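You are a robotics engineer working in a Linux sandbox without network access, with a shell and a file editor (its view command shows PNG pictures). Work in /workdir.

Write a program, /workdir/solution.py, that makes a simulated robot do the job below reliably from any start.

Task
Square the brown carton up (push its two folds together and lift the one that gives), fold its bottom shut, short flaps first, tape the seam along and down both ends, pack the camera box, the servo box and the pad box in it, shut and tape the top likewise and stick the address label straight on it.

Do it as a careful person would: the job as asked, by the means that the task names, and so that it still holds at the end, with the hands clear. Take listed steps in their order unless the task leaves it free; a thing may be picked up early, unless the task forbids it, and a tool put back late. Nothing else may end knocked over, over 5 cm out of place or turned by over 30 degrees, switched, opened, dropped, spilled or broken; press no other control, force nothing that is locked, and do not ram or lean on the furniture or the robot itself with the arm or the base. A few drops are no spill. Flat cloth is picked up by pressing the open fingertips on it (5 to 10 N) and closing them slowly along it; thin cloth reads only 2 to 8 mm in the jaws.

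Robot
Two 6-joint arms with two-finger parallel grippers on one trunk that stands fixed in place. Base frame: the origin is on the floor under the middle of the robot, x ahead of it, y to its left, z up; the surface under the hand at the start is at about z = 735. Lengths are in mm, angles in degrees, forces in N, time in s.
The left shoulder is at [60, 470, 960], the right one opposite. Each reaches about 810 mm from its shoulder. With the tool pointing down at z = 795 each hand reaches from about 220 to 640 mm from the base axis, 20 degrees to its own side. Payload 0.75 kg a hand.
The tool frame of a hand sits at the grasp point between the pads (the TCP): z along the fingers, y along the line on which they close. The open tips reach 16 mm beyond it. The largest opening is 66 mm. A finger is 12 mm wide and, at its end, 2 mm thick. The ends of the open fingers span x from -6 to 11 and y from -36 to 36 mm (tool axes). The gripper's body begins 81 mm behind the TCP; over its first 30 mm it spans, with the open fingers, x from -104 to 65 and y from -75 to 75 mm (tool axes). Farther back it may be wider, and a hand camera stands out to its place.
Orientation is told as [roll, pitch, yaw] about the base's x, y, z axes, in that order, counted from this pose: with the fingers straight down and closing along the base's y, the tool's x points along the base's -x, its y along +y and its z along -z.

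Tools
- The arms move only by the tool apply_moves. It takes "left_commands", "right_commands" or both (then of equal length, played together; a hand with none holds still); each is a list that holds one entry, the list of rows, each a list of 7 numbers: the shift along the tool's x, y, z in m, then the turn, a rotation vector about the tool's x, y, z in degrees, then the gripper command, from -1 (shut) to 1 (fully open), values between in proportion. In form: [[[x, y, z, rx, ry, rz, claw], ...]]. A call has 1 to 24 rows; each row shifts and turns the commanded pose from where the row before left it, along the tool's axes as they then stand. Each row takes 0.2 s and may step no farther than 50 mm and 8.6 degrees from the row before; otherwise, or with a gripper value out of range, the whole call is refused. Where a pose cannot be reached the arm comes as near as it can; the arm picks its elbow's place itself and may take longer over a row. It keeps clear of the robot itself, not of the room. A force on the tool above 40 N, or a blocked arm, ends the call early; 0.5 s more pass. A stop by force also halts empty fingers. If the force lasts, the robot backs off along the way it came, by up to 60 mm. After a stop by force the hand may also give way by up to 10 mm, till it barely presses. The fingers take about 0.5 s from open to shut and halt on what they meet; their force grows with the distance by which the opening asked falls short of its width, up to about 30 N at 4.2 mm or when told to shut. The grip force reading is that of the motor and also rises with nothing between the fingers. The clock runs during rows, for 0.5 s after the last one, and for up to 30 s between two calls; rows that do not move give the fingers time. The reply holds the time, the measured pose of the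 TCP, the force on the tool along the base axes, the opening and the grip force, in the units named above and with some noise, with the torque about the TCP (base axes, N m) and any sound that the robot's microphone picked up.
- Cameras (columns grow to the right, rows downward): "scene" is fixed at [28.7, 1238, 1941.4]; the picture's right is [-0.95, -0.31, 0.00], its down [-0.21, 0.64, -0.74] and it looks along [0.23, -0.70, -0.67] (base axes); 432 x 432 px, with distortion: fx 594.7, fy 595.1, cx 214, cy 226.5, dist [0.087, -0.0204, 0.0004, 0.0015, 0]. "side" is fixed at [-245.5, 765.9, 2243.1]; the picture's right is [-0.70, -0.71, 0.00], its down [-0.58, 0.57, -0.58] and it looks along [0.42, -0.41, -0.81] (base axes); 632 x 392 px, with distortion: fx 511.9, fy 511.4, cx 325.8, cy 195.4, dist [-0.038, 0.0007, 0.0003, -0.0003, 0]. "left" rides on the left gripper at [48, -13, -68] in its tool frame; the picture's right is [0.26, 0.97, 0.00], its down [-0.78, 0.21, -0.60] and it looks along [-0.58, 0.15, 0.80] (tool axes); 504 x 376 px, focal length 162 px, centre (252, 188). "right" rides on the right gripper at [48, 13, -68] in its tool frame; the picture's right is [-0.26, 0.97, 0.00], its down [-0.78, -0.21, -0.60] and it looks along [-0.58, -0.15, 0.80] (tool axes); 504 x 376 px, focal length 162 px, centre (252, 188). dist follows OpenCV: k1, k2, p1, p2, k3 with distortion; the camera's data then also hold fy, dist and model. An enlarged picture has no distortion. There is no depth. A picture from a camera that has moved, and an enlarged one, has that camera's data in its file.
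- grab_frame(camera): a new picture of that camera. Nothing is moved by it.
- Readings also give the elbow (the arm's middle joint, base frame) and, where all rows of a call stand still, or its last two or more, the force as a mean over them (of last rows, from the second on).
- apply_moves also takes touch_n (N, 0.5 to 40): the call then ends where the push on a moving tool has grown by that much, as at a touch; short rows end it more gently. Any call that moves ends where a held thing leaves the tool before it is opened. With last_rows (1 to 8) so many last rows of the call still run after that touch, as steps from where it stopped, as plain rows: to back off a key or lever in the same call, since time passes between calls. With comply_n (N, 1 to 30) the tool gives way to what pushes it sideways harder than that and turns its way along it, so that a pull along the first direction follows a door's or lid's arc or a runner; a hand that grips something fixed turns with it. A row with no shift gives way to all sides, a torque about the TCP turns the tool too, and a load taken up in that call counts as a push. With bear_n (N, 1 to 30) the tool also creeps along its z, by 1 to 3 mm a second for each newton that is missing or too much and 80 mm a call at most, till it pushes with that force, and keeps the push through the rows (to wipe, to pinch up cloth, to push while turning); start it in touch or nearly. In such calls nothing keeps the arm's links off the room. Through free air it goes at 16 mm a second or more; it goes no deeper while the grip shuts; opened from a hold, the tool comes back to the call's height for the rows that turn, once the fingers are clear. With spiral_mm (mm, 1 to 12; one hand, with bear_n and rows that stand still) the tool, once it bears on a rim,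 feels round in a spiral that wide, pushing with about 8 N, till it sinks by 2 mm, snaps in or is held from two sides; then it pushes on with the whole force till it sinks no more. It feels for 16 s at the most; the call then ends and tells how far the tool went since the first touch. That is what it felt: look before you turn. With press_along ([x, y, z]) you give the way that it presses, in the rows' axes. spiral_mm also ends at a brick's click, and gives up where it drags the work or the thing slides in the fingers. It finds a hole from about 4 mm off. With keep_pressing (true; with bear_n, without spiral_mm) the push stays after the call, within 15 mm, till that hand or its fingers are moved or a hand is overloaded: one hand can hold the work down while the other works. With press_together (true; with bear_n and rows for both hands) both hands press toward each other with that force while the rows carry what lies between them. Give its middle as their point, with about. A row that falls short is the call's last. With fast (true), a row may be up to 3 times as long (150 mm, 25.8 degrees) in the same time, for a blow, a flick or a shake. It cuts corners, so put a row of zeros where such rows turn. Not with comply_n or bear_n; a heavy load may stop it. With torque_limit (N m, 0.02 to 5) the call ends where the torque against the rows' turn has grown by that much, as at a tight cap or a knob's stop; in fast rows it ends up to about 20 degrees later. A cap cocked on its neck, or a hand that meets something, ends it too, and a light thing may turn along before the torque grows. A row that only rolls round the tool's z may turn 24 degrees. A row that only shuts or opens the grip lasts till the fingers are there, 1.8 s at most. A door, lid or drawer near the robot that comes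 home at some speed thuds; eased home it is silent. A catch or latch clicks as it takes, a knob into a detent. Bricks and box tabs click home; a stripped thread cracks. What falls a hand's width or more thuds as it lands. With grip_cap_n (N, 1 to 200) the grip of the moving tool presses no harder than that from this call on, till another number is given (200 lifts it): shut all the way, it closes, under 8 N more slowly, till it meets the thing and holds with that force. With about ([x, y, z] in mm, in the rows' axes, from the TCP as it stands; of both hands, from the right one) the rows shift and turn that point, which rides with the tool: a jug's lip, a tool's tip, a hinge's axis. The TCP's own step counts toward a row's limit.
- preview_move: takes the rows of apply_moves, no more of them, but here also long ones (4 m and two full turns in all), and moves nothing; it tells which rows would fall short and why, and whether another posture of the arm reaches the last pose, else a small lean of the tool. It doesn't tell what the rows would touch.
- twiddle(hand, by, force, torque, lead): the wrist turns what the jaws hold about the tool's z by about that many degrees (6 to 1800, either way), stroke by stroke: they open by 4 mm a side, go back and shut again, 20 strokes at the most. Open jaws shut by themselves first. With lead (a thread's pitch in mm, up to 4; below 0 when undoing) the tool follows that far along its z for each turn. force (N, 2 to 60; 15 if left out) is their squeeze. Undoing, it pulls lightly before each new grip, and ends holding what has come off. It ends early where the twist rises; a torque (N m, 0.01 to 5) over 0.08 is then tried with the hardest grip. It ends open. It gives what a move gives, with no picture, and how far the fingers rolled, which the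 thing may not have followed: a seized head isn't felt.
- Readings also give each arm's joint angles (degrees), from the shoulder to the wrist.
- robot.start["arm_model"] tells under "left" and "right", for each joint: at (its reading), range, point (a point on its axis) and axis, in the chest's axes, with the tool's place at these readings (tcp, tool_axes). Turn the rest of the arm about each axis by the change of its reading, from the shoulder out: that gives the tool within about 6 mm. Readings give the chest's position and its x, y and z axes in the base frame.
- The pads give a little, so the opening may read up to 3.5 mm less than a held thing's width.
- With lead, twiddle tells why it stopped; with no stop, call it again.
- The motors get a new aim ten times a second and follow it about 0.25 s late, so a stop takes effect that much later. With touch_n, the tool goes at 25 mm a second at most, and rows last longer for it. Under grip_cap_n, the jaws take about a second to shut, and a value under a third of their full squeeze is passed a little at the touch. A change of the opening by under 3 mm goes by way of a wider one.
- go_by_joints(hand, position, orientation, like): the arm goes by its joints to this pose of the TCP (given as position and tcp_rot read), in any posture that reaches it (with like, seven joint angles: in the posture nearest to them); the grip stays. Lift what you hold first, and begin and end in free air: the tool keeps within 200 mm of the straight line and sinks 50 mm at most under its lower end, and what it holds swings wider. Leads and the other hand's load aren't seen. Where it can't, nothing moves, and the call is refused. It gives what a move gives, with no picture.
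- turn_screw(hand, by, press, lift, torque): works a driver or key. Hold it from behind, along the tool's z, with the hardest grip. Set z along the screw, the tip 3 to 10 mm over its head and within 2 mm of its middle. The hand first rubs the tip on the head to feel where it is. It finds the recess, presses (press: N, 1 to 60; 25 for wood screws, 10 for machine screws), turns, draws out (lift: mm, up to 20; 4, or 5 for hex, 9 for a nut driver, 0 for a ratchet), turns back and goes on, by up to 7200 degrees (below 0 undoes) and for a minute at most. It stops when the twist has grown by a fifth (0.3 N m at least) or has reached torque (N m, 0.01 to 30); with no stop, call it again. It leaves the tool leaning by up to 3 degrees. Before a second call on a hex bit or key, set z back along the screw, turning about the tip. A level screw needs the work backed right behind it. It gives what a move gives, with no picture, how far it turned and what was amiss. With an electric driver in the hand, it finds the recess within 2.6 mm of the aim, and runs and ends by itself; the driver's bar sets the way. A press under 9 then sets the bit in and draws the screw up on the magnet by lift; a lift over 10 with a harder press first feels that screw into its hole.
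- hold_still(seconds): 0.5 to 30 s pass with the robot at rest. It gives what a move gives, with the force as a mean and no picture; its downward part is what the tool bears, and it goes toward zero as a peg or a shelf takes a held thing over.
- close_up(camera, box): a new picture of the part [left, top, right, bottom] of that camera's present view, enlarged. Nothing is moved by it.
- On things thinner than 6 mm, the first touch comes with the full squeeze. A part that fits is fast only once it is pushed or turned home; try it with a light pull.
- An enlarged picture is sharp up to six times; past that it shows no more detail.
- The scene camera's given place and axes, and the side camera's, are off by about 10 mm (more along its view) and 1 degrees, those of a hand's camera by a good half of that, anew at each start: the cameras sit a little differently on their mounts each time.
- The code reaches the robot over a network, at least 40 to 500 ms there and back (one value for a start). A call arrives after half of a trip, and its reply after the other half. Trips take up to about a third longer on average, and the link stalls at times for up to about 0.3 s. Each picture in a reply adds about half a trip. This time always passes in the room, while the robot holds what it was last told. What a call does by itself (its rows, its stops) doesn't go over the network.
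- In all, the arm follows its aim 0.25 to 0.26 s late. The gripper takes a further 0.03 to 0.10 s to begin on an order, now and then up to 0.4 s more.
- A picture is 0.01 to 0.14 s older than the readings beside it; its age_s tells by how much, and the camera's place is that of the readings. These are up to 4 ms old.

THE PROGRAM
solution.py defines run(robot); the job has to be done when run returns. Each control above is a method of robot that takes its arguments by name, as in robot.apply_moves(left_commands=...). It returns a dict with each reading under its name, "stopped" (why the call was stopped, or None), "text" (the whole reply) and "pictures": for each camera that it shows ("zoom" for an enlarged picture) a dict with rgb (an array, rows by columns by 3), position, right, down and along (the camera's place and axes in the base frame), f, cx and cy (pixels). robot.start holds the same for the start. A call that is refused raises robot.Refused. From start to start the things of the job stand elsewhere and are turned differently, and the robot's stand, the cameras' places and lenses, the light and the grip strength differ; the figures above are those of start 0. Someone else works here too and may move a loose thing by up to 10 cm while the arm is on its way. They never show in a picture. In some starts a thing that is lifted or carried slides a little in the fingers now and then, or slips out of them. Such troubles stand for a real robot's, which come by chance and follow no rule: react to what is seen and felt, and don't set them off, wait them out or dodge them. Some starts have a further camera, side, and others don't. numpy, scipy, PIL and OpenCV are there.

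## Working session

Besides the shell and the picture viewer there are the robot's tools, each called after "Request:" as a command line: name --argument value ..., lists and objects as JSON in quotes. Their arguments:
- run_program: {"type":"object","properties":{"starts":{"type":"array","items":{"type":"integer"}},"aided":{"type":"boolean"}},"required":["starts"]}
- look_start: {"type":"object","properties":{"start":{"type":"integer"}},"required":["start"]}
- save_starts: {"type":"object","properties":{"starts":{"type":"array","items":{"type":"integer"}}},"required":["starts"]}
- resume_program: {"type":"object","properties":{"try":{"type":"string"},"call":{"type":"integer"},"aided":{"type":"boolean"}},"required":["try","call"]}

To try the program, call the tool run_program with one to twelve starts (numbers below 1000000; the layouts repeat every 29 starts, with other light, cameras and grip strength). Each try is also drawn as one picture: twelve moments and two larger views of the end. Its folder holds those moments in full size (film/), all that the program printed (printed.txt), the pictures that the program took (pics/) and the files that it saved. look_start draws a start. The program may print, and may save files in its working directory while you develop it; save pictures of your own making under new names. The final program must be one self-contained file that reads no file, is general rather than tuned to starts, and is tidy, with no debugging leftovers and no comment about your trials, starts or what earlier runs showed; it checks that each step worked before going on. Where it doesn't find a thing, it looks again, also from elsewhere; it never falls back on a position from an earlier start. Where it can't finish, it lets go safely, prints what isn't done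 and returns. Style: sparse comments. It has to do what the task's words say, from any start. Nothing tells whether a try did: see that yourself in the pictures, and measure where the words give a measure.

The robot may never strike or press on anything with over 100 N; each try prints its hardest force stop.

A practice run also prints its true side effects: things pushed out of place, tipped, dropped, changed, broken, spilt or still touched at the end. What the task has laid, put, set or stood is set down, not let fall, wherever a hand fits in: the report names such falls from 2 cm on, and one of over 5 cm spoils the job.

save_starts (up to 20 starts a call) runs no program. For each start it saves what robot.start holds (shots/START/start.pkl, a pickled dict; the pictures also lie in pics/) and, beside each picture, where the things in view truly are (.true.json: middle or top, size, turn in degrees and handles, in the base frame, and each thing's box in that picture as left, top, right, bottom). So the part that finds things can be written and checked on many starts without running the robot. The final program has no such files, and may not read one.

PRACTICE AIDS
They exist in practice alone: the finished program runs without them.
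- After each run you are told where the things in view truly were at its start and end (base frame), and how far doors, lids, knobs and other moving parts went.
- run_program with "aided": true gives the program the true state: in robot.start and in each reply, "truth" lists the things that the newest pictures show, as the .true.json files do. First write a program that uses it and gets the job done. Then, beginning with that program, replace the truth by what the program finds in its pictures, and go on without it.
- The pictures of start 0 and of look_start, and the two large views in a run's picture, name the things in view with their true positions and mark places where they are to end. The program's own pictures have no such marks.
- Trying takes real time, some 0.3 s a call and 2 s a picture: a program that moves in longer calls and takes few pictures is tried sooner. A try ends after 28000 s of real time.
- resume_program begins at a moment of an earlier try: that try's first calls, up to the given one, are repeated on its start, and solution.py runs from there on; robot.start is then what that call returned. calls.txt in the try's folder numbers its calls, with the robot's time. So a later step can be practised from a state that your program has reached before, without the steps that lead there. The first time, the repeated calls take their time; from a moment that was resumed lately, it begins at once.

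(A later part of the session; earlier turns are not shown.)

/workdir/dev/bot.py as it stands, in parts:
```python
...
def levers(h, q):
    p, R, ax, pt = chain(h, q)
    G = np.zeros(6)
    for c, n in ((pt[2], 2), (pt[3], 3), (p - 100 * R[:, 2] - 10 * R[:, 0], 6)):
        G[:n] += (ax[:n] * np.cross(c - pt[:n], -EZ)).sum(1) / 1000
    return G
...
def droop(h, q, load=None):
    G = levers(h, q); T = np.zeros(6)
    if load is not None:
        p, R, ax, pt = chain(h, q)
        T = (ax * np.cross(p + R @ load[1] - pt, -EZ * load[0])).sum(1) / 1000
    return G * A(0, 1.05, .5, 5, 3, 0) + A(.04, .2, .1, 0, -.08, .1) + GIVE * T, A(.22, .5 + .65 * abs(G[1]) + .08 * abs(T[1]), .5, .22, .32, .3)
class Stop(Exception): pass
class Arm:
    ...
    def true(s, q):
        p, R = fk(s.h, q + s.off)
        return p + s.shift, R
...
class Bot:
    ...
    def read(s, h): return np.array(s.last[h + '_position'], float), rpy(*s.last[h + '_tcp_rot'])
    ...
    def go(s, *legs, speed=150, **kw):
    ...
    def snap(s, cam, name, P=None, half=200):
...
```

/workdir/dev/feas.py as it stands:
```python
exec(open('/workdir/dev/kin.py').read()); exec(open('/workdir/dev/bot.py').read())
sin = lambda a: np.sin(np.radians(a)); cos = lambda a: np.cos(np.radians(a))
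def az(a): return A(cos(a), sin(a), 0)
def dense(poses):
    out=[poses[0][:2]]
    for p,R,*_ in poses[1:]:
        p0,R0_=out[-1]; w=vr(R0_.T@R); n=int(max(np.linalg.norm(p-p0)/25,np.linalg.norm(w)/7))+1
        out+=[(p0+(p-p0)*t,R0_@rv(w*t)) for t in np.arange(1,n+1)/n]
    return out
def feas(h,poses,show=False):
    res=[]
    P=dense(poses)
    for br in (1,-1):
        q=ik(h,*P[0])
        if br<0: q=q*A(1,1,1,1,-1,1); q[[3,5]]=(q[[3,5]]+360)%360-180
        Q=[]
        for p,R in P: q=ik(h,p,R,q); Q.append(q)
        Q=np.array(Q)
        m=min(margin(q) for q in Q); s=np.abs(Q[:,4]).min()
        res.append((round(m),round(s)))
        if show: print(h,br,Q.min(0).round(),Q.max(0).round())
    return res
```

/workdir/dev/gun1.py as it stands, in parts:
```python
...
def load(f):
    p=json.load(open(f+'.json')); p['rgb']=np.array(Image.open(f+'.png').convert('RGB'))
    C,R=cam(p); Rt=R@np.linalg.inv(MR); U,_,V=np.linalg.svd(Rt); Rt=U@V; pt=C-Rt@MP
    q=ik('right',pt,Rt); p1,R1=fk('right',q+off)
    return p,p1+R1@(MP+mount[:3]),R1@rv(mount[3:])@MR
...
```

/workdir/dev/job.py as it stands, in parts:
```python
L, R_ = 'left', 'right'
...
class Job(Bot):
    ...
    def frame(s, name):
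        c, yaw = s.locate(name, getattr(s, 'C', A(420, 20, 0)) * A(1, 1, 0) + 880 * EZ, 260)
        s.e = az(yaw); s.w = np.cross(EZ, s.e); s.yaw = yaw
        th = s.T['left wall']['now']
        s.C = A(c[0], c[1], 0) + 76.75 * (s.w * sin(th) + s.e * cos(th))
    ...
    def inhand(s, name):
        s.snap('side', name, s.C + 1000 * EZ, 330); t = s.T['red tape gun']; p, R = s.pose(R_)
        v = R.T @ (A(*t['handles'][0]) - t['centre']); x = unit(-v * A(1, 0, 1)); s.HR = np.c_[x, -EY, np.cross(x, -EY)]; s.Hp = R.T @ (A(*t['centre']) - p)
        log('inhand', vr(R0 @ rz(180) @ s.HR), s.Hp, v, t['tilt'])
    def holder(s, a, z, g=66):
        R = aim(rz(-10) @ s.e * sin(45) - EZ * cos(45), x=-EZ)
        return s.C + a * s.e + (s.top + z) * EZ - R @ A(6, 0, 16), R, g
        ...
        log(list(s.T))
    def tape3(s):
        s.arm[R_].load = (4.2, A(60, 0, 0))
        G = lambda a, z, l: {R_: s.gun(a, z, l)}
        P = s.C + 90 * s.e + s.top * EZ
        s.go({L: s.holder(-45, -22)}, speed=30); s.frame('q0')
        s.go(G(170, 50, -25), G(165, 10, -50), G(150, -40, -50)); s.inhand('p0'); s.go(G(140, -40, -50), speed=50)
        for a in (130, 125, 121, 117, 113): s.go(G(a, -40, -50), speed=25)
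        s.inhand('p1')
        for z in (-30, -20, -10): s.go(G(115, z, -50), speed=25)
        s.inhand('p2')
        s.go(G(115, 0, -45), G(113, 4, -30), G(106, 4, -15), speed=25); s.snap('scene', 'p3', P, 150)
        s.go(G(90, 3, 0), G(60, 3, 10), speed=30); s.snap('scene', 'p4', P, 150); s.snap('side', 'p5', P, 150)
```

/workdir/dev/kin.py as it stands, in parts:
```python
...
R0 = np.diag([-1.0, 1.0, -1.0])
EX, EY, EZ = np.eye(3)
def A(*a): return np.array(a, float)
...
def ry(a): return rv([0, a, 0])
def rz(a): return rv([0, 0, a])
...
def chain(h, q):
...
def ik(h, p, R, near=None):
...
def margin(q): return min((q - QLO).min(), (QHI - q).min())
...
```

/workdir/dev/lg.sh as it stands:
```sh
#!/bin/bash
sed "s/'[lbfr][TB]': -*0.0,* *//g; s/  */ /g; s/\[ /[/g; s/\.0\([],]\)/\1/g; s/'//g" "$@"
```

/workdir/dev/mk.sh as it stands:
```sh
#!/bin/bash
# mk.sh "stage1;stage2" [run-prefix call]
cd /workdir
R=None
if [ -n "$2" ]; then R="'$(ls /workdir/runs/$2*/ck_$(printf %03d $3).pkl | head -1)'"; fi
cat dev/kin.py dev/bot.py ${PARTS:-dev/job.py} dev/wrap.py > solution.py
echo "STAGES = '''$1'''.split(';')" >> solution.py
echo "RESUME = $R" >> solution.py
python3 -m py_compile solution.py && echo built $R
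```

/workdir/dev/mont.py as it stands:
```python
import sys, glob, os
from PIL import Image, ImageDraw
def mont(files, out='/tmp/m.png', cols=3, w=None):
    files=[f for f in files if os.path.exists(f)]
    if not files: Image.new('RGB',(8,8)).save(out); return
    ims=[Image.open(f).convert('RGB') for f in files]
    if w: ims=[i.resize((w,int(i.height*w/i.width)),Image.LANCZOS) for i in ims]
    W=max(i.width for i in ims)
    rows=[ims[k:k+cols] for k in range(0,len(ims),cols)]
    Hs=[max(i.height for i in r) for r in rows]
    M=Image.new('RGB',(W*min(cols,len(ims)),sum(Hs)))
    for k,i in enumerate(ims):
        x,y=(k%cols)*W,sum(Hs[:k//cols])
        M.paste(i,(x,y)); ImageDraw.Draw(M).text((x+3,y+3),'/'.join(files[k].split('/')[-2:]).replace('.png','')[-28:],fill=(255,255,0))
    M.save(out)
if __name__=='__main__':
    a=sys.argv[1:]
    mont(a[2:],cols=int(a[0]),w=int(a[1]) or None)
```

```bash
cd /workdir; dev/lg.sh runs/039_start0/log.txt | cut -c1-170; python3 dev/mont.py 3 500 runs/039_start0/p[0-5].png
```

```text
===== tape3 call 82
148 move l [386.6 22.7 906.9] err [0.9 -7.3 24.4] [-2.5 -1.7 -1. ] F [0. -0.6 14.6] op 65.9 
 truth q0 ([383, -70, 861], -35, 90) {lB: 90, fB: 88.9, bB: 90.3, lw: 88.7, bw: 91.3, rB: 90, rw: 88.7, fT: 1.4}
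151 move r [680.9 -180.7 961.7] err [-1.8 2.4 0.9] [-0.3 -0.1 -0. ] F [1.7 0.1 -2. ] op 21.8 
 truth p0 ([383, -70, 861], -35, 90) {lB: 90, fB: 89.3, bB: 90.3, lw: 88.7, bw: 91.3, rB: 90, rw: 88.7, fT: 1.4}
inhand [-0. 2.2 0. ] [35.1 -14.6 -2.2] [-93.9 16.3 -3.6] 88
153 move r [674.3 -176. 960.7] err [-0.8 1.1 -11.8] [-0.6 1.2 0.1] F [10.3 2.8 -8.1] op 21.8 
154 move r [666.1 -170.2 960.7] err [-0.1 0.9 -22.9] [-0.6 2. -0.1] F [10.5 2.5 -10.6] op 21.8 
155 move r [662. -167.3 960.7] err [1.1 -2.4 -29.7] [-1. 2.3 -0.5] F [13.9 1.9 -10.9] op 21.8 
156 move r [658.8 -165.1 960.7] err [2.7 -6.7 -34.7] [-1.2 2.5 -1. ] F [16.3 1.3 -12.7] op 21.8 
157 move r [655.5 -162.8 960.7] err [5.5 -9.6 -36.6] [-1.4 2.5 -1.4] F [16.4 1. -12.1] op 21.8 
 SAID 92 [stops so far: 1, stopped in row 1 (right hand): the arm was blocked; the commanded pose is now the measured one]
158 move r [652.2 -160.5 960.7] err [6.6 -13.2 -42.5] [-2.2 2.6 -1.7] F [0. -1.3 -3.2] op 21.8 stopped in row 1 (right hand): the arm was blocked; the commanded pose is n
 truth p1 ([383, -70, 861], -35, 90) {lB: 89.5, fB: 85.2, bB: 87.5, lw: 88.7, bw: 91.3, rB: 89.6, rw: 88.7, fT: 1.4}
inhand [-0. 2. 0.] [34.4 -15.3 -2.2] [-93.8 17.8 -3.2] 87
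 SAID 94 [stops so far: 1]
162 move r [652.9 -161.2 970.8] err [4.2 -7.4 16.9] [0.4 -1.7 -0.7] F [2.7 -0.6 -7. ] op 21.8 
 SAID 95 [stops so far: 1]
163 move r [652.9 -161.2 980.8] err [2.8 -4.9 23.4] [1.2 -1.7 -0.6] F [1.7 -0.4 -6. ] op 21.8 
 SAID 96 [stops so far: 1]
164 move r [652.9 -161.2 990.8] err [1.2 -2.8 18.4] [0.9 -1.4 -0.4] F [-0.1 -0.6 -6.8] op 21.8 
 truth p2 ([382, -69, 861], -35, 90) {lB: 89.3, fB: 82, bB: 85.4, lw: 88.9, rB: 89.5, bw: 91.1, rw: 88.9, fT: 1.2}
inhand [-0. 1.7 0. ] [34.2 -14.4 -2.8] [-93.7 17.1 -2.8] 92
 SAID 98 [stops so far: 1]
170 move r [592.4 -118.4 1071.3] err [-1.5 -3.1 19.4] [1.1 -1.6 -0.3] F [6.9 2.9 -5.8] op 21.8 
 SAID 99 [stops so far: 1]
171 move r [582.1 -111.2 1078.4] err [-1.8 -3.5 19.5] [1.4 -1.4 -0.2] F [7.4 2.9 -4.7] op 21.8 
 truth p3 ([383, -69, 861], -35, 90) {lB: 89.2, fB: 79.8, bB: 83.9, lw: 88.9, rB: 89.4, bw: 91.1, rw: 88.9, }
 SAID 101 [stops so far: 1]
177 move r [482.6 -41.5 1095.7] err [-1.1 -3.7 20.2] [1.5 -1.3 -0.1] F [5. 4.4 -4.3] op 21.8 
 truth p4 ([383, -69, 861], -35, 90) {lB: 89.2, fB: 79.5, bB: 83.6, lw: 88.9, rB: 89.4, bw: 91.1, rw: 88.9, }
 truth p5 ([383, -69, 861], -35, 90) {lB: 89.2, fB: 79.5, bB: 83.6, lw: 88.9, rB: 89.4, bw: 91.1, rw: 88.9, }
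===== done tape3 call 103
```

View /tmp/m.png

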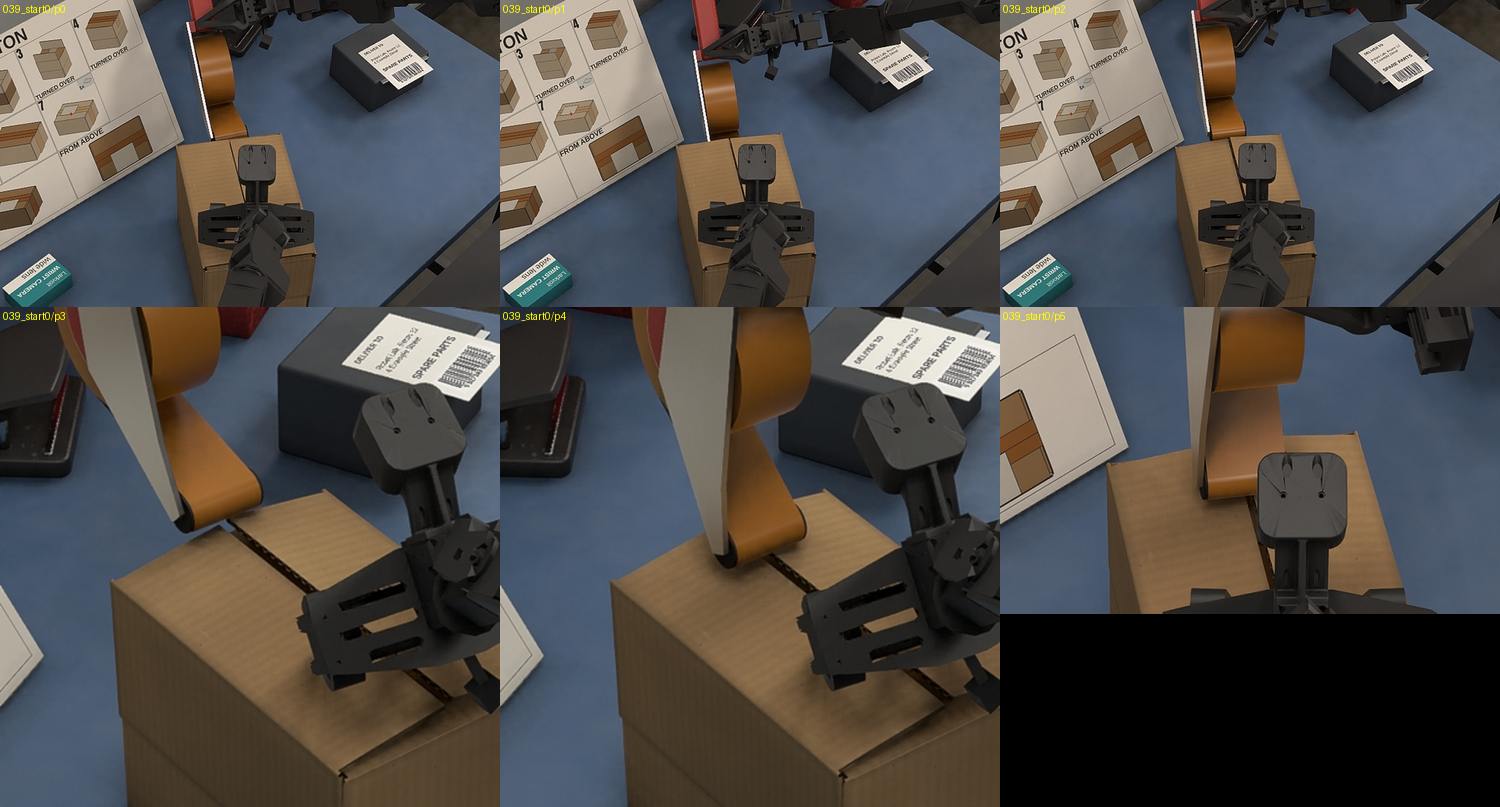

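```bash
cd /workdir; cat > dev/jt.py <<'E'
exec(open('/workdir/dev/kin.py').read()); exec(open('/workdir/dev/bot.py').read())
import sys
for l in open(sys.argv[1]):
    t=l.split(); h=t[0]; v=np.array(t[3:],float)
    if len(sys.argv)>2 and h[0]!=sys.argv[2]: continue
    cmd,q,goal,way,F,M=v[:6],v[6:12],v[12:18],v[18:24],v[24:27],v[27:30]
    p,R,ax,pt=chain(h,q); tau=(ax*(np.cross(p-pt,F)/1000+M)).sum(1)
    print(h[0],t[2],'q',q.round(),'q-cmd',q-cmd,'way',way.round(),'tau',tau,'G',levers(h,q)[1].round(2))
E
python3 dev/jt.py runs/039*/rec.txt r | dev/lg.sh; echo; python3 dev/jt.py runs/036*/rec.txt r | dev/lg.sh;  echo; python3 dev/jt.py runs/037*/rec.txt r | dev/lg.sh | head -24
```

```text
r 0 q [14. 49. 69. -72. -49. 102.] q-cmd [0.1 0.5 0.5 -0.8 0.9 -0.7] way [1. 1. 1. 1. -1. -1.] tau [-0.5 1.3 0.5 -0.3 0.6 -0.2] G 1.4
r 0 q [15. 48. 73. -65. -48. 96.] q-cmd [-0.1 4.9 0.1 -1.3 0.3 -0. ] way [1. -1. 1. 1. 1. -1.] tau [-1.3 5.1 1.3 -0.3 2. -0.2] G 1.38
r 0 q [16. 48. 75. -63. -48. 94.] q-cmd [-0. 6. -0. -0.9 0.3 -0.2] way [1. -1. 1. 1. 1. -1.] tau [-1.6 6.6 2.1 -0.5 2.3 -0.2] G 1.37
r 0 q [16. 48. 76. -62. -48. 92.] q-cmd [-0.3 6.5 0.1 -0.7 0.3 -0.7] way [1. -1. 1. 1. 1. -1.] tau [-3. 6.5 1.5 -0.2 2.8 -0.3] G 1.37
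r 0 q [16. 48. 77. -61. -48. 91.] q-cmd [-0.7 6.9 0.3 -0.4 0.4 -1.3] way [1. -1. 1. 1. 1. -1.] tau [-4.1 7.5 1.6 -0.2 3.4 -0.4] G 1.36
r 0 q [16. 48. 78. -61. -48. 91.] q-cmd [-1. 7.2 -0.1 -0.4 0.5 -1.2] way [1. -1. 1. 1. 1. -1.] tau [-4.3 7. 1.3 -0.1 3.3 -0.4] G 1.36
r 1 q [16. 48. 79. -60. -48. 89.] q-cmd [-1.3 7.5 0. -0.7 0.9 -1.8] way [1. -1. 1. 1. 1. -1.] tau [-0.7 1.9 1.1 -0.4 0.5 -0.2] G 1.35
r 0 q [16. 42. 78. -61. -48. 92.] q-cmd [-0.9 2.7 0.5 -0.3 0.5 -1.2] way [1. -1. -0. -1. -1. 1.] tau [-1.4 4.4 2.2 -0.7 1.5 -0.4] G 1.34
r 0 q [17. 41. 78. -62. -47. 93.] q-cmd [-0.6 2.3 0.7 0.1 -0.2 -0.7] way [1. -1. -1. -1. 1. 1.] tau [-0.7 3.9 2.2 -0.6 0.9 -0.1] G 1.33
r 0 q [17. 40. 78. -63. -47. 95.] q-cmd [-0.4 2.6 0.9 0.1 -0.2 -1. ] way [1. -1. -1. -1. 1. 1.] tau [-0.2 4.3 2.8 -0.9 0.8 -0.1] G 1.33
r 0 q [24. 25. 88. -60. -37. 65.] q-cmd [-0.4 2.1 0. -0.1 -0.3 -0.2] way [1. -1. 1. 1. 1. -1.] tau [-0.8 4.5 1.6 -0.3 1.2 -0. ] G 1.18
r 0 q [26. 23. 89. -58. -36. 60.] q-cmd [-0.4 2.1 0.1 0. -0.4 0.1] way [1. -1. 1. 1. 1. -1.] tau [-1.1 3.9 1.1 -0.1 1.2 0. ] G 1.16
r 0 q [41. 14. 100. -34. -27. 14.] q-cmd [-0.4 1.8 -0.2 -0.8 -0. 1.3] way [1. -1. 1. 1. 1. -1.] tau [-0.3 3.6 1.2 0.1 0.8 0.2] G 1.03

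r 0 q [37. 14. 90. -70. -18. 50.] q-cmd [0. 3.6 -0.2 -0.8 0.2 1.3] way [1. -1. 1. 1. 1. -1.] tau [0. 3.8 1.3 0. 0.4 0.2] G 1.07
r 0 q [37. 15. 95. -50. -24. 30.] q-cmd [0.3 0.7 -0. -0.9 1. 1.3] way [-0. 1. 1. 1. -1. -1.] tau [0. 1.4 0.9 -0. 0.4 0.1] G 1.07
r 0 q [37. 16. 96. -47. -26. 27.] q-cmd [0.2 0.5 0.2 -0.5 0.8 0.9] way [-0. 1. 1. 1. -1. -1.] tau [-0.1 0.9 0.5 0. 0.3 0.1] G 1.07
r 0 q [37. 16. 96. -45. -26. 25.] q-cmd [0.3 0.6 0.1 0.2 0.9 0.4] way [-0. 1. 1. 1. -1. -1.] tau [0.3 0.4 0.1 0.1 0.1 0.1] G 1.07
r 0 q [37. 16. 97. -44. -27. 24.] q-cmd [0.3 0.2 0.2 0.2 0.8 0.3] way [-0. 1. 1. 1. -1. -1.] tau [-0.1 -0.8 -0.6 0.2 -0.1 0.1] G 1.07
r 0 q [37. 16. 98. -43. -28. 22.] q-cmd [0.3 -0.2 0.1 0.5 0.7 0.1] way [-0. 1. 1. 1. -1. -1.] tau [0.5 -1.7 -1.3 0.2 -0.4 0.1] G 1.07
r 0 q [39. 16. 99. -39. -27. 18.] q-cmd [-0.4 2.5 -0.4 -0.3 0.1 0.1] way [1. -1. 1. 1. 1. -1.] tau [-0.3 0.6 -0.9 0.1 0.2 0. ] G 1.06
r 0 q [42. 15. 100. -32. -26. 12.] q-cmd [-0.1 2.2 0.1 0.7 -0.2 -0.7] way [1. -1. 1. 1. 1. -1.] tau [-1. 1.7 -0.1 0.1 0.4 -0. ] G 1.04
r 0 q [45. 14. 101. -26. -25. 7.] q-cmd [-0.1 2.3 -0.1 0.5 0.2 -0.6] way [1. -1. 1. 1. 1. -1.] tau [-0.6 0.6 -0.8 0.1 -0. 0. ] G 1.03
r 0 q [45. 13. 98. -34. -20. 15.] q-cmd [0.1 3.3 1. -0.7 0.8 1. ] way [1. -1. -1. -1. 1. 1.] tau [0.1 4.6 3.5 -0.1 1.2 0.2] G 1.03
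r 0 q [42. 12. 93. -53. -16. 34.] q-cmd [0.3 3.5 1.3 0.2 0.1 -0. ] way [-1. -1. -1. -1. 1. 1.] tau [0.1 3.9 3. -0.1 0.7 0.2] G 1.03
r 0 q [33. 15. 84. -78. -22. 60.] q-cmd [0.2 0.8 1.2 -0.1 0.2 0.2] way [-1. 1. -1. -1. -1. 1.] tau [0.4 1.9 3. -0.3 -0.1 0.1] G 1.09

r 0 q [11. 44. 53. -88. -45. 126.] q-cmd [-0.1 1. 1.2 -0.8 -0. -0.6] way [-1. 1. -1. -1. -1. 1.] tau [1.6 1.9 2.3 -0.9 -1. -0.1] G 1.43
r 0 q [13. 44. 61. -82. -44. 118.] q-cmd [-0.2 5.4 -0. -1.4 0. -0.1] way [1. -1. 1. 1. 0. -1.] tau [-2. 5.3 1.4 -0.5 2.1 -0.1] G 1.41
r 0 q [14. 44. 67. -76. -44. 111.] q-cmd [0. 6.3 -0. -1.2 0.5 -0.1] way [1. -1. 1. 1. -0. -1.] tau [-2.5 6.3 1.7 -0.5 2.6 -0.2] G 1.39
r 0 q [13. 44. 61. -81. -44. 118.] q-cmd [0.4 2.4 1.5 -0.6 0.2 -0.5] way [-1. 1. -1. -1. 0. 1.] tau [1.1 3.8 2.8 -1. -0.2 -0.1] G 1.41
r 1 q [15. 44. 66. -82. -41. 109.] q-cmd [-6.3 22. -6.5 2.1 -7.1 14.8] way [1. -1. 1. -1. 1. -1.] tau [0.8 1.8 2.1 -0.8 -0.4 -0.1] G 1.39
r 1 q [18. 43. 73. -78. -38. 96.] q-cmd [-4.9 22.4 -5.5 -2.3 -4.4 11.4] way [1. -1. 1. 1. 1. -1.] tau [-0.5 1.9 1.4 -0.4 0.2 -0.1] G 1.36
r 1 q [22. 43. 82. -71. -36. 82.] q-cmd [-3. 22.4 -1.5 -2.3 -2.3 5.5] way [1. -1. 1. 1. 1. -1.] tau [0.5 2.8 2.2 -0.5 0.2 -0. ] G 1.32
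r 1 q [22. 42. 83. -69. -35. 78.] q-cmd [-0.8 20.9 5.4 6.7 -1.7 -6.7] way [1. -1. -1. -1. 1. 1.] tau [0. 2.2 1.5 -0.4 0.5 -0.1] G 1.31
r 1 q [29. 41. 94. -56. -30. 61.] q-cmd [-19.2 34.7 2.3 -16.1 -20. 38.4] way [1. -1. -1. 1. 1. -1.] tau [0.4 2.3 1.7 -0.2 0.3 0.1] G 1.24
r 0 q [50. 8. 97. -21. -14. 3.] q-cmd [-0.1 1.7 1.7 1.4 -0.6 -1.5] way [1. -1. -1. 1. 1. -1.] tau [-0.2 4. 3.2 0. 1.2 0.2] G 0.99
r 0 q [52. 9. 99. -13. -17. -5.] q-cmd [-0.4 -0.5 0.3 -0.3 -0.6 -0.2] way [1. 1. 1. 1. -1. -1.] tau [-0.2 1.3 0.8 0.1 0.4 0.1] G 0.99
r 0 q [51. 9. 96. -20. -14. 2.] q-cmd [0.5 2.1 1. 2.1 -0.3 -2.2] way [-1. -1. -1. -1. 1. 1.] tau [-0.7 4.5 3.7 0.1 1.4 0.1] G 0.99
r 0 q [82. 18. 87. 60. -30. -113.] q-cmd [-0. 0.3 0.9 -1.9 -0.4 1.9] way [1. 1. -1. 1. -1. -1.] tau [-0.4 2.5 3.1 0.8 0.4 0.2] G 1.12
r 0 q [83. 20. 88. 57. -33. -109.] q-cmd [-0.2 -0. 0.1 -1.2 -0.3 1.3] way [1. 1. 1. -1. -1. 1.] tau [0. 1. 0.5 0.3 0.3 0.3] G 1.14
r 0 q [85. 23. 89. 55. -36. -106.] q-cmd [-0.6 -0.3 0.8 -2. -0.2 2. ] way [1. 1. 0. -1. -1. 1.] tau [0. 1.5 1.1 0.5 0.4 0.3] G 1.16
r 0 q [83. 20. 90. 56. -33. -108.] q-cmd [0.2 1.9 1.4 -2.2 -1.1 2.3] way [-1. -1. 1. 1. 1. -1.] tau [0.9 3.5 1. 0.3 1. 0.2] G 1.13
r 0 q [91. 37. 84. 52. -46. -129.] q-cmd [-0.2 0.4 1.1 -0.9 -0.3 1.3] way [1. 1. -1. -1. -1. -1.] tau [-0.5 1.3 2.1 0.9 -0. 0.3] G 1.28
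r 0 q [92. 41. 82. 52. -49. -128.] q-cmd [-0.4 0.3 1.2 -0.9 -0.4 0.3] way [1. 1. -1. -1. -1. 1.] tau [-0.4 1.2 1.8 0.7 -0. 0.2] G 1.31
r 0 q [93. 44. 79. 52. -51. -130.] q-cmd [-0.6 -0.1 1.2 -2.3 -1.1 -1.8] way [1. 1. -1. 1. -1. 1.] tau [-0.4 -1.5 0.3 -0.3 -0.7 -0.7] G 1.34
r 0 q [92. 42. 82. 51. -49. -127.] q-cmd [-0.2 3.8 -0.3 -1.5 -1.1 0.9] way [-1. -1. 1. -1. 1. -0.] tau [1. 4.3 1.5 0.3 1.5 0.2] G 1.32
r 0 q [75. 11. 83. 76. -20. -113.] q-cmd [1. 2.3 1.5 -3.9 -1.2 3.4] way [-1. -1. -1. 1. 1. -1.] tau [-0.3 4. 3. 0.6 0.2 0.2] G 1.04
r 0 q [77. 11. 85. 72. -22. -107.] q-cmd [0.5 -0.6 0.5 -2.7 -0.5 2.7] way [1. 1. 1. -1. -1. 1.] tau [0.1 1.8 1.3 0.4 0.3 0.2] G 1.04
r 0 q [79. 14. 88. 64. -26. -98.] q-cmd [0.5 -0.8 1. -1.9 -0.8 2. ] way [1. 1. 1. -1. -1. 1.] tau [0.1 1.6 1. 0.4 0.4 0.2] G 1.07
r 0 q [77. 13. 87. 65. -23. -101.] q-cmd [0.6 2.1 2.1 -3. -0.8 3. ] way [-1. -1. -1. 1. 1. -1.] tau [-0.3 3.9 3.2 0.6 0.5 0.2] G 1.06
```

```bash
cd /workdir; cat > dev/gmap.py <<'E'
exec(open('/workdir/dev/feas.py').read())
def gun(C,yaw,top,a,z,lean,tilt=0):
    e=az(yaw); w=np.cross(EZ,e); d=-e
    Rt=ry(-tilt)@R0@rz(180); g=A(-35,-15.5,0)
    x=-EZ*cos(lean)-d*sin(lean); Rw=np.c_[x,np.cross(-w,x),-w]
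    return C+a*e+(top+z)*EZ+Rw@(g-A(142,-49,0)), Rw@Rt
def ev(C,yaw,top,l0,l1,tilt):
    P=dense([gun(C,yaw,top,*k,tilt) for k in ((145,20,l0),(145,-45,l0),(120,-45,l0),(120,0,l0),(80,10,5),(-60,10,15),(-120,10,l1-15),(-120,-50,l1),(-150,-50,l1-20))])
    best=None
    for br in (1,-1):
        q=ik('right',*P[0])
        if br<0: q=q*A(1,1,1,1,-1,1); q[[3,5]]=(q[[3,5]]+360)%360-180
        Q=[]
        for p,R in P: q=ik('right',p,R,q); Q.append(q)
        m=min(margin(q) for q in Q); s=min(abs(q[4]) for q in Q); G=max(levers('right',q)[1] for q in Q)
        if best is None or min(m,s)>min(best[:2]): best=(m,s,G,br)
    return '%3.0f %3.0f %.2f %+d'%best
if __name__=='__main__':
  for top in (913,839):
   for tilt in (0,20):
    print('top',top,'tilt',tilt)
    for C in ((400,-20),(400,-70),(440,-20),(440,-70),(440,-120),(470,-70),(470,-120)):
        print(C,' | '.join(ev(A(*C,0),yaw,top,-35,60,tilt) for yaw in (-25,-35,-45,-55,-65)))
E
python3 dev/gmap.py
```

```text
top 913 tilt 0
(400, -20)  24  30 1.38 -1 |  34  29 1.24 -1 |  29  29 1.30 -1 |  19  33 1.43 -1 |   1  41 1.56 -1
(400, -70)  26  34 1.34 -1 |  36  31 1.21 -1 |  37  31 1.17 -1 |  28  32 1.31 -1 |  18  39 1.43 -1
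(440, -20)  15  31 1.48 -1 |  28  28 1.34 -1 |  29  28 1.31 -1 |  18  30 1.45 -1 |  -4  37 1.58 -1
(440, -70)  18  34 1.44 -1 |  30  30 1.31 -1 |  36  30 1.19 -1 |  27  31 1.32 -1 |  17  36 1.45 -1
(440, -120)  20  37 1.42 -1 |  31  33 1.28 -1 |  39  32 1.15 -1 |  35  32 1.20 -1 |  26  34 1.33 -1
(470, -70)  10  34 1.52 -1 |  24  29 1.38 -1 |  34  29 1.24 -1 |  27  29 1.34 -1 |  15  33 1.47 -1
(470, -120)  12  38 1.49 -1 |  25  33 1.36 -1 |  35  31 1.22 -1 |  34  31 1.22 -1 |  25  32 1.35 -1
top 913 tilt 20
(400, -20)  20   3 1.45 +1 |  34   4 1.29 +1 |  23   4 1.39 +1 |   2   2 1.54 +1 |  -4   8 1.54 -1
(400, -70)  23   3 1.41 +1 |  35   3 1.26 +1 |  33   3 1.26 +1 |  21   2 1.41 +1 |  -4   6 1.54 -1
(440, -20)  -0   2 1.55 +1 |  25   5 1.40 +1 |  23   5 1.40 +1 |  -1   2 1.55 +1 |  -4   6 1.55 -1
(440, -70)   4   3 1.52 +1 |  27   3 1.37 +1 |  33   3 1.27 +1 |  20   2 1.42 +1 |  -4   4 1.55 -1
(440, -120)   6   4 1.50 -1 |  28   2 1.35 +1 |  39   3 1.20 +1 |  30   3 1.29 +1 |  15   2 1.43 +1
(470, -70)  -1   2 1.55 +1 |  20   4 1.45 +1 |  32   4 1.29 +1 |  19   4 1.43 +1 |  -4   4 1.55 +1
(470, -120)  -0   5 1.54 -1 |  21   2 1.43 +1 |  34   2 1.28 +1 |  30   3 1.30 +1 |  17   3 1.45 +1
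top 839 tilt 0
(400, -20)  16  44 1.40 -1 |  25  42 1.27 -1 |  20  43 1.33 -1 |  10  46 1.45 -1 |  -8  51 1.56 -1
(400, -70)  18  48 1.37 -1 |  27  46 1.24 -1 |  27  46 1.21 -1 |  19  47 1.33 -1 |  10  52 1.45 -1
(440, -20)   8  43 1.49 -1 |  19  40 1.36 -1 |  20  40 1.34 -1 |  10  42 1.46 -1 | -14  47 1.57 -1
(440, -70)  10  47 1.46 -1 |  21  44 1.33 -1 |  26  44 1.22 -1 |  19  44 1.35 -1 |   8  48 1.47 -1
(440, -120)  12  52 1.43 -1 |  22  47 1.31 -1 |  30  46 1.18 -1 |  25  47 1.23 -1 |  18  49 1.35 -1
(470, -70)   2  47 1.53 -1 |  16  43 1.40 -1 |  25  42 1.27 -1 |  18  42 1.36 -1 |   7  45 1.48 -1
(470, -120)   5  52 1.51 -1 |  17  46 1.38 -1 |  26  45 1.25 -1 |  25  45 1.25 -1 |  17  46 1.37 -1
top 839 tilt 20
(400, -20)  14  11 1.46 -1 |  26  10 1.32 -1 |  16  10 1.41 -1 |  -4  15 1.55 -1 | -10  21 1.55 -1
(400, -70)  17  14 1.43 -1 |  28  13 1.29 -1 |  24  12 1.29 -1 |  13  15 1.42 -1 | -11  20 1.54 -1
(440, -20)  -2  10 1.56 -1 |  19   8 1.41 -1 |  16   8 1.42 -1 |  -5  11 1.56 -1 | -10  18 1.55 -1
(440, -70)   5  15 1.53 -1 |  21  11 1.39 -1 |  24  10 1.30 -1 |  13  12 1.43 -1 | -11  17 1.55 -1
(440, -120)   7  18 1.50 -1 |  22  14 1.37 -1 |  31  13 1.23 -1 |  22  13 1.31 -1 |  11  16 1.45 -1
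(470, -70)  -7  15 1.56 -1 |  14  10 1.46 -1 |  24   9 1.32 -1 |  12  10 1.45 -1 | -11  15 1.56 -1
(470, -120)  -7  18 1.55 -1 |  15  13 1.44 -1 |  27  12 1.30 -1 |  22  11 1.33 -1 |  10  14 1.46 -1
```

```bash
cd /workdir; cat > dev/lay.py <<'E'
import json,glob,sys
for n in range(10):
    T={}
    for f in glob.glob(f'/workdir/shots/{n}/pics/*.true.json'):
        for t in json.load(open(f))['things']: T[t['name']]=t
    print(n,'side' if glob.glob(f'/workdir/shots/{n}/pics/*side.png') else '    ',' '.join(f"{k.split()[-2 if 'box' in k and k!='box file' else -1][:5]}({t['centre'][0]:.0f},{t['centre'][1]:.0f},{t['yaw']:.0f})" for k,t in sorted(T.items()) if 'yaw' in t and 'centre' in t))
E
python3 dev/lay.py; python3 dev/mont.py 5 400 shots/[0-9]/pics/000_scene.png
```

```text
0 side label(498,-450,-100) twine(435,520,-90) carto(361,96,-94) camer(613,236,89) pad(439,391,6) gun(433,-275,-5) servo(523,282,-104)
1 side label(415,-287,-89) carto(412,195,-110) camer(352,493,26) pad(489,375,-33) gun(511,-131,5) servo(380,396,8)
2 side label(504,-429,-64) twine(435,570,-90) carto(371,203,-53) camer(435,428,-157) pad(576,361,-3) gun(476,-205,7) servo(564,275,-160)
3 side label(378,-461,-71) twine(485,520,-90) carto(396,57,-76) camer(627,90,59) pad(458,318,67) gun(482,-271,4) servo(348,297,-35)
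4 side label(503,-335,-90) carto(535,175,-90) camer(738,374,-7) pad(556,370,-69) gun(544,-186,2) servo(447,454,118)
5 side label(333,-451,-81) carto(352,107,-62) camer(372,333,22) pad(570,131,144) servo(490,302,-31)
6 side label(503,-335,-90) twine(535,620,-90) carto(535,175,-90) camer(591,466,-102) pad(717,330,27) servo(380,458,71)
7 side label(406,-410,-87) twine(435,570,-90) camer(538,330,-72) pad(445,320,-60) gun(507,-238,8) servo(336,359,40)
8 side label(492,-415,-77) twine(535,570,-90) carto(458,158,-71) camer(631,278,85) pad(737,291,-172) servo(480,388,170)
9 side label(452,-326,-78) twine(535,670,-90) carto(501,212,-89) camer(471,402,-40) pad(687,331,162) gun(523,-133,-10) servo(471,516,-68)
```

View /tmp/m.png

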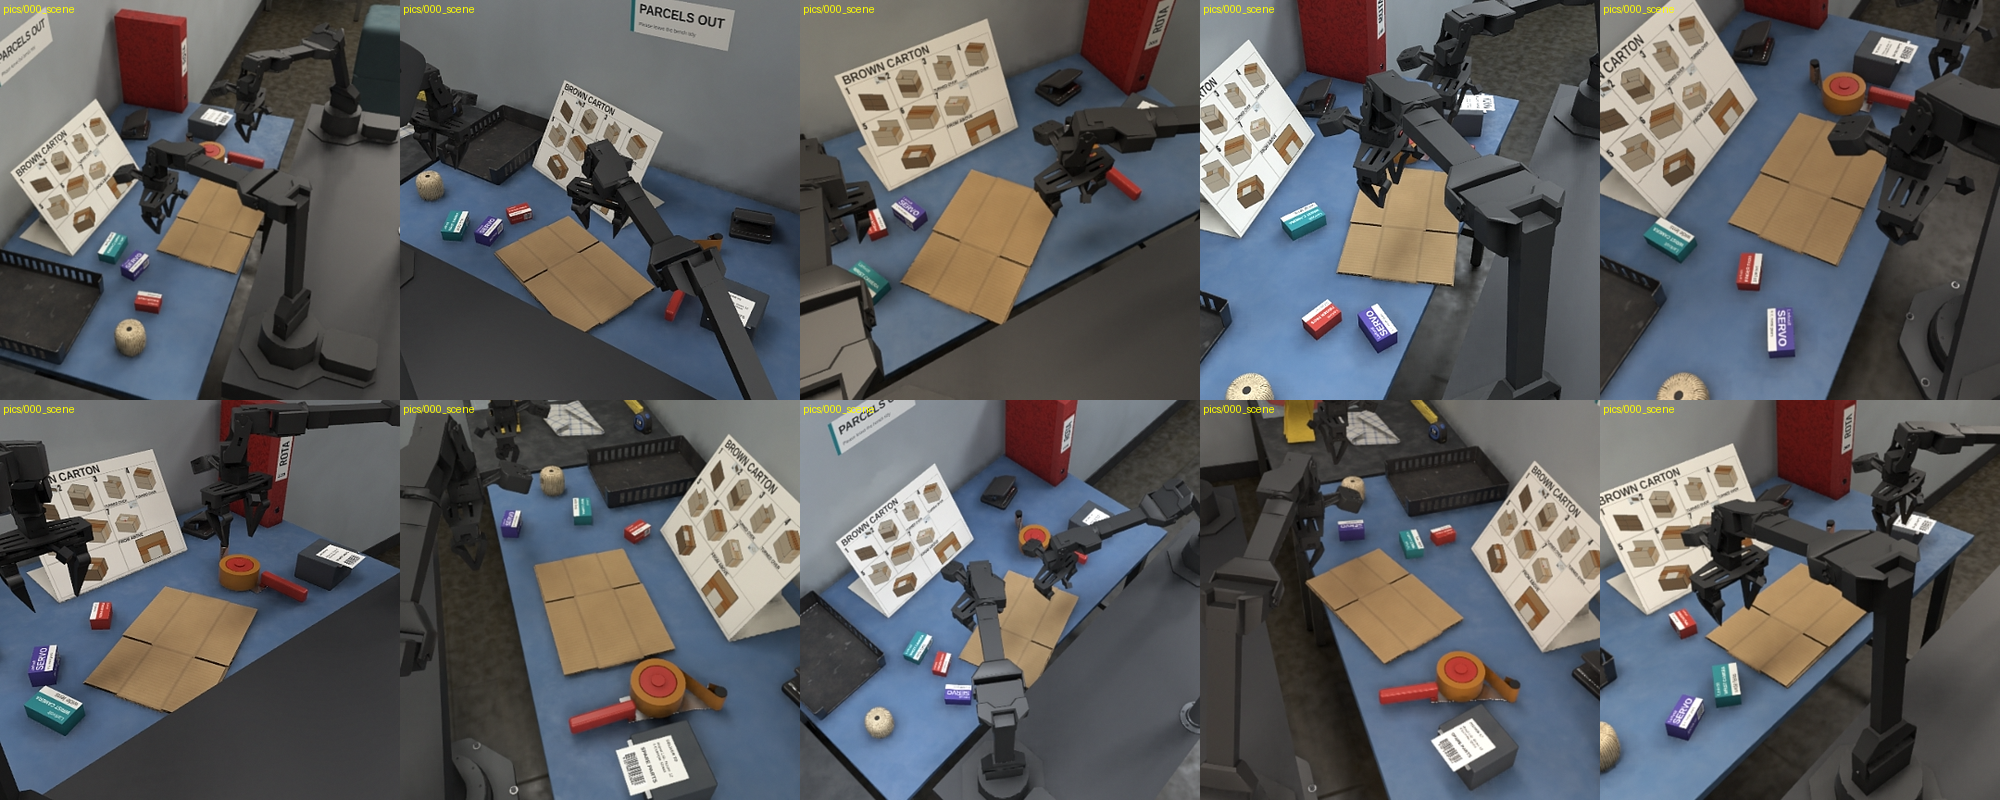

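```bash
cd /workdir; cat > /tmp/g2.py <<'E'
__name__='x'
exec(open('/workdir/dev/gmap.py').read())
for top in (913,839):
  for l0,l1,tilt in ((-10,55,0),(0,52,0),(-10,55,-15)):
    print('top',top,l0,l1,tilt)
    for C in ((380,40),(380,0),(420,40),(420,0),(460,40),(460,0),(460,-40)):
        print(C,' | '.join(ev(A(*C,0),yaw,top,l0,l1,tilt) for yaw in (-24,-28,-32,-36,-40)))
E
python3 /tmp/g2.py
```

```text
top 913 -10 55 0
(380, 40)  34  27 1.29 -1 |  37  26 1.24 -1 |  34  26 1.26 -1 |  30  26 1.31 -1 |  26  27 1.36 -1
(380, 0)  37  30 1.24 -1 |  41  29 1.19 -1 |  39  29 1.15 -1 |  36  29 1.21 -1 |  33  29 1.26 -1
(420, 40)  27  26 1.38 -1 |  31  25 1.33 -1 |  33  24 1.29 -1 |  30  24 1.32 -1 |  26  25 1.37 -1
(420, 0)  31  29 1.33 -1 |  35  28 1.28 -1 |  38  27 1.23 -1 |  36  27 1.22 -1 |  33  27 1.27 -1
(460, 40)  19  25 1.48 -1 |  24  23 1.43 -1 |  28  22 1.38 -1 |  29  22 1.34 -1 |  25  22 1.39 -1
(460, 0)  23  29 1.43 -1 |  27  27 1.38 -1 |  31  26 1.33 -1 |  35  25 1.28 -1 |  32  25 1.29 -1
(460, -40)  26  32 1.39 -1 |  30  30 1.34 -1 |  34  29 1.29 -1 |  38  28 1.24 -1 |  38  28 1.19 -1
top 913 0 52 0
(380, 40)  38  27 1.24 -1 |  38  26 1.20 -1 |  35  26 1.25 -1 |  31  26 1.30 -1 |  28  27 1.35 -1
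(380, 0)  41  30 1.19 -1 |  44  29 1.14 -1 |  41  29 1.14 -1 |  38  29 1.19 -1 |  34  29 1.25 -1
(420, 40)  32  26 1.33 -1 |  35  25 1.29 -1 |  34  24 1.26 -1 |  31  24 1.31 -1 |  27  25 1.36 -1
(420, 0)  35  29 1.28 -1 |  39  28 1.23 -1 |  40  27 1.19 -1 |  37  27 1.21 -1 |  34  27 1.26 -1
(460, 40)  24  25 1.42 -1 |  28  23 1.38 -1 |  32  22 1.34 -1 |  30  22 1.33 -1 |  26  22 1.38 -1
(460, 0)  28  29 1.37 -1 |  32  27 1.33 -1 |  35  26 1.28 -1 |  36  25 1.24 -1 |  33  25 1.28 -1
(460, -40)  31  32 1.33 -1 |  35  30 1.28 -1 |  38  29 1.24 -1 |  41  28 1.19 -1 |  39  28 1.18 -1
top 913 -10 55 -15
(380, 40)  29  47 1.31 -1 |  32  46 1.26 -1 |  32  45 1.24 -1 |  29  45 1.29 -1 |  26  45 1.33 -1
(380, 0)  32  51 1.26 -1 |  35  50 1.21 -1 |  38  49 1.17 -1 |  35  49 1.19 -1 |  32  49 1.23 -1
(420, 40)  23  46 1.39 -1 |  26  44 1.35 -1 |  30  43 1.30 -1 |  29  42 1.30 -1 |  26  42 1.35 -1
(420, 0)  26  50 1.35 -1 |  30  49 1.30 -1 |  33  47 1.25 -1 |  34  47 1.21 -1 |  32  46 1.25 -1
(460, 40)  15  44 1.48 -1 |  20  43 1.44 -1 |  23  41 1.39 -1 |  27  40 1.35 -1 |  24  39 1.37 -1
(460, 0)  19  49 1.44 -1 |  23  47 1.39 -1 |  27  46 1.35 -1 |  30  44 1.30 -1 |  30  44 1.27 -1
(460, -40)  22  53 1.40 -1 |  26  51 1.35 -1 |  29  49 1.31 -1 |  32  48 1.26 -1 |  35  47 1.22 -1
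top 839 -10 55 0
(380, 40)  27  39 1.32 -1 |  27  39 1.27 -1 |  24  39 1.29 -1 |  21  39 1.34 -1 |  18  39 1.39 -1
(380, 0)  30  43 1.27 -1 |  32  42 1.22 -1 |  30  42 1.19 -1 |  27  42 1.24 -1 |  24  42 1.29 -1
(420, 40)  21  38 1.40 -1 |  24  37 1.36 -1 |  24  36 1.31 -1 |  21  36 1.34 -1 |  17  36 1.39 -1
(420, 0)  24  42 1.36 -1 |  27  41 1.31 -1 |  29  40 1.26 -1 |  27  40 1.25 -1 |  24  40 1.30 -1
(460, 40)  13  36 1.49 -1 |  17  35 1.44 -1 |  21  34 1.40 -1 |  20  33 1.36 -1 |  17  33 1.41 -1
(460, 0)  16  41 1.45 -1 |  21  39 1.40 -1 |  24  38 1.35 -1 |  26  37 1.31 -1 |  23  37 1.32 -1
(460, -40)  19  45 1.41 -1 |  23  43 1.36 -1 |  26  41 1.32 -1 |  30  41 1.27 -1 |  28  40 1.22 -1
top 839 0 52 0
(380, 40)  30  39 1.27 -1 |  29  39 1.23 -1 |  26  39 1.28 -1 |  23  39 1.32 -1 |  19  39 1.37 -1
(380, 0)  33  43 1.22 -1 |  33  42 1.18 -1 |  31  42 1.18 -1 |  28  42 1.23 -1 |  25  42 1.28 -1
(420, 40)  25  38 1.36 -1 |  28  37 1.31 -1 |  25  36 1.29 -1 |  22  36 1.33 -1 |  19  36 1.38 -1
(420, 0)  28  42 1.30 -1 |  31  41 1.26 -1 |  31  40 1.22 -1 |  28  40 1.24 -1 |  25  40 1.29 -1
(460, 40)  18  36 1.44 -1 |  22  35 1.40 -1 |  25  34 1.36 -1 |  21  33 1.35 -1 |  18  33 1.40 -1
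(460, 0)  22  41 1.39 -1 |  25  39 1.35 -1 |  28  38 1.31 -1 |  27  37 1.27 -1 |  24  37 1.30 -1
(460, -40)  24  45 1.35 -1 |  28  43 1.31 -1 |  30  41 1.27 -1 |  32  41 1.23 -1 |  29  40 1.21 -1
top 839 -10 55 -15
(380, 40)  20  58 1.33 -1 |  23  57 1.29 -1 |  22  55 1.27 -1 |  20  54 1.31 -1 |  17  53 1.36 -1
(380, 0)  23  62 1.28 -1 |  26  62 1.24 -1 |  27  60 1.20 -1 |  25  59 1.22 -1 |  22  58 1.26 -1
(420, 40)  15  54 1.42 -1 |  18  55 1.37 -1 |  21  53 1.33 -1 |  19  52 1.33 -1 |  16  51 1.37 -1
(420, 0)  18  59 1.37 -1 |  21  59 1.33 -1 |  23  58 1.28 -1 |  24  57 1.24 -1 |  22  56 1.28 -1
(460, 40)   7  50 1.50 -1 |  11  51 1.46 -1 |  15  51 1.41 -1 |  18  50 1.37 -1 |  15  48 1.39 -1
(460, 0)  11  55 1.45 -1 |  15  55 1.41 -1 |  18  56 1.37 -1 |  21  55 1.33 -1 |  21  53 1.30 -1
(460, -40)  14  60 1.42 -1 |  17  60 1.37 -1 |  20  60 1.33 -1 |  23  60 1.29 -1 |  25  58 1.25 -1
```

```bash
cd /workdir; python3 - <<'E'
s=open('dev/bot.py').read()
s=s.replace(".5 + .65 * abs(G[1]) + .08 * abs(T[1])",".4 + .75 * abs(G[1]) + .13 * abs(T[1])")
open('dev/bot.py','w').write(s)
s=open('dev/job.py').read()
s=s[:s.index('    def tape3')]
s+='''    def tape3(s):
        s.arm[R_].load = (4.2, A(60, 0, 0))
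        G = lambda a, z, l: {R_: s.gun(a, z, l)}
        P = s.C + 90 * s.e + s.top * EZ
        s.go({L: s.holder(-45, -22)}, speed=30); s.frame('q0')
        s.go(G(160, 40, -5), G(150, -40, -8)); s.inhand('p0'); s.go(G(138, -40, -8), speed=50)
        for a in (129, 125, 121, 118, 115): s.go(G(a, -40, -8), speed=25)
        s.inhand('p1')
        for z in (-30, -20, -10): s.go(G(115, z, -8), speed=25)
        s.inhand('p2')
        s.go(G(115, 0, -5), speed=25); s.go(G(113, 4, -3), speed=25); s.go(G(106, 4, 0), speed=25); s.snap('scene', 'p3', P, 150)
        s.go(G(90, 3, 5), G(60, 3, 10), speed=30); s.snap('scene', 'p4', P, 150); s.snap('side', 'p5', P, 150)
'''
open('dev/job.py','w').write(s)
E
dev/mk.sh "tape3" 035 82
```

```text
built '/workdir/runs/035_start0/ck_082.pkl'
```

Request:
resume_program --try "035_start0" --call 82 --aided true

```text
start 0: the program ran to its end; ended at 170 s after 22 calls; force stops 0; side effects: carton back bottom is still touched; carton front bottom is still touched; pk gun is still touched; picture: runs/040_start0/film.png
truly, at the start (base frame, mm): brown carton middle [361.0, 96.0, 737.0], turned -94.0 degrees; camera box middle [613.0, 236.0, 752.0], turned 89.0 degrees; brown carton inside top [317.0, 99.0, 813.0], turned -94.0 degrees; servo box middle [523.0, 282.0, 755.0], turned -104.0 degrees; pad box middle [439.0, 391.0, 751.0], turned 6.0 degrees; address label middle [498.0, -450.0, 810.0], turned -100.0 degrees; ball of twine middle [435.0, 520.0, 770.0], turned -90.0 degrees; brown carton back bottom flap middle [261.0, -47.0, 746.0], turned to 0.0 degrees (shut 90.0, open 0.0); brown carton back wall middle [350.0, -54.0, 746.0], turned to 178.0 degrees (shut 90.0, open 0.0); brown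 carton left wall middle [364.0, 131.0, 743.0], turned to 2.0 degrees (shut 90.0, open 0.0); brown carton left top flap middle [449.0, 124.0, 743.0], turned to 0.0 degrees (shut 90.0, open 0.0); brown carton back top flap middle [438.0, -61.0, 746.0], turned to 0.0 degrees (shut 90.0, open 0.0); brown carton front bottom flap middle [273.0, 103.0, 737.0], turned to 0.0 degrees (shut 90.0, open 0.0); brown carton left bottom flap middle [279.0, 137.0, 743.0], turned to 0.0 degrees (shut 90.0, open 0.0); brown carton front top flap middle [450.0, 89.0, 737.0], turned to 0.0 degrees (shut 90.0, open 0.0); red tape gun middle [433.0, -275.0, 764.0], turned -5.0 degrees
truly, at the end (base frame, mm): brown carton middle [383.0, -70.0, 861.0], turned -35.0 degrees; camera box middle [613.0, 236.0, 752.0], turned 89.0 degrees; brown carton inside top [427.0, -7.0, 906.0], turned -35.0 degrees; servo box middle [523.0, 282.0, 755.0], turned -104.0 degrees; pad box middle [439.0, 391.0, 751.0], turned 6.0 degrees; address label middle [498.0, -450.0, 810.0], turned -100.0 degrees; brown carton left bottom flap middle [368.0, 34.0, 908.0], turned to 90.0 degrees (shut 90.0, open 0.0); brown carton front bottom flap middle [405.0, -38.0, 912.0], turned to 90.3 degrees (shut 90.0, open 0.0); brown carton back bottom flap middle [452.0, 23.0, 912.0], turned to 90.3 degrees (shut 90.0, open 0.0); red tape gun middle [498.0, -58.0, 1074.0], turned -27.0 degrees; brown carton left wall middle [337.0, 57.0, 861.0], turned to 88.7 degrees (shut 90.0, open 0.0); brown carton back wall middle [474.0, 54.0, 861.0], turned to 91.3 degrees (shut 90.0, open 0.0); brown carton right bottom flap middle [489.0, -50.0, 908.0], turned to 90.0 degrees (shut 90.0, open 0.0); brown carton left top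 flap middle [337.0, 57.0, 776.0], turned to -0.0 degrees (shut 90.0, open 0.0); brown carton right wall middle [520.0, -72.0, 861.0], turned to 88.7 degrees (shut 90.0, open 0.0); brown carton back top flap middle [474.0, 54.0, 773.0], turned to -0.0 degrees (shut 90.0, open 0.0)
truly, parts that move: brown carton back bottom flap turns from 90 (shut) to 0 (open) degrees: 0 at the start, 0 to 90.3 on the way, 90.3 at the end; brown carton back wall turns from 90 (shut) to 0 (open) degrees: 178 at the start, 91.3 to 178 on the way, 91.3 at the end; brown carton left wall turns from 90 (shut) to 0 (open) degrees: 2 at the start, 2 to 88.7 on the way, 88.7 at the end; brown carton left top flap turns from 90 (shut) to 0 (open) degrees: 0 at the start, 0 to 0 on the way, -0 at the end; brown carton back top flap turns from 90 (shut) to 0 (open) degrees: 0 at the start, 0 to 0 on the way, -0 at the end; brown carton front bottom flap turns from 90 (shut) to 0 (open) degrees: 0 at the start, 0 to 90.3 on the way, 90.3 at the end; brown carton left bottom flap turns from 90 (shut) to 0 (open) degrees: 0 at the start, 0 to 90 on the way, 90 at the end; brown carton front top flap turns from 90 (shut) to 0 (open) degrees: 0 at the start, 0 to 1.4 on the way, 1.4 at the end
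```

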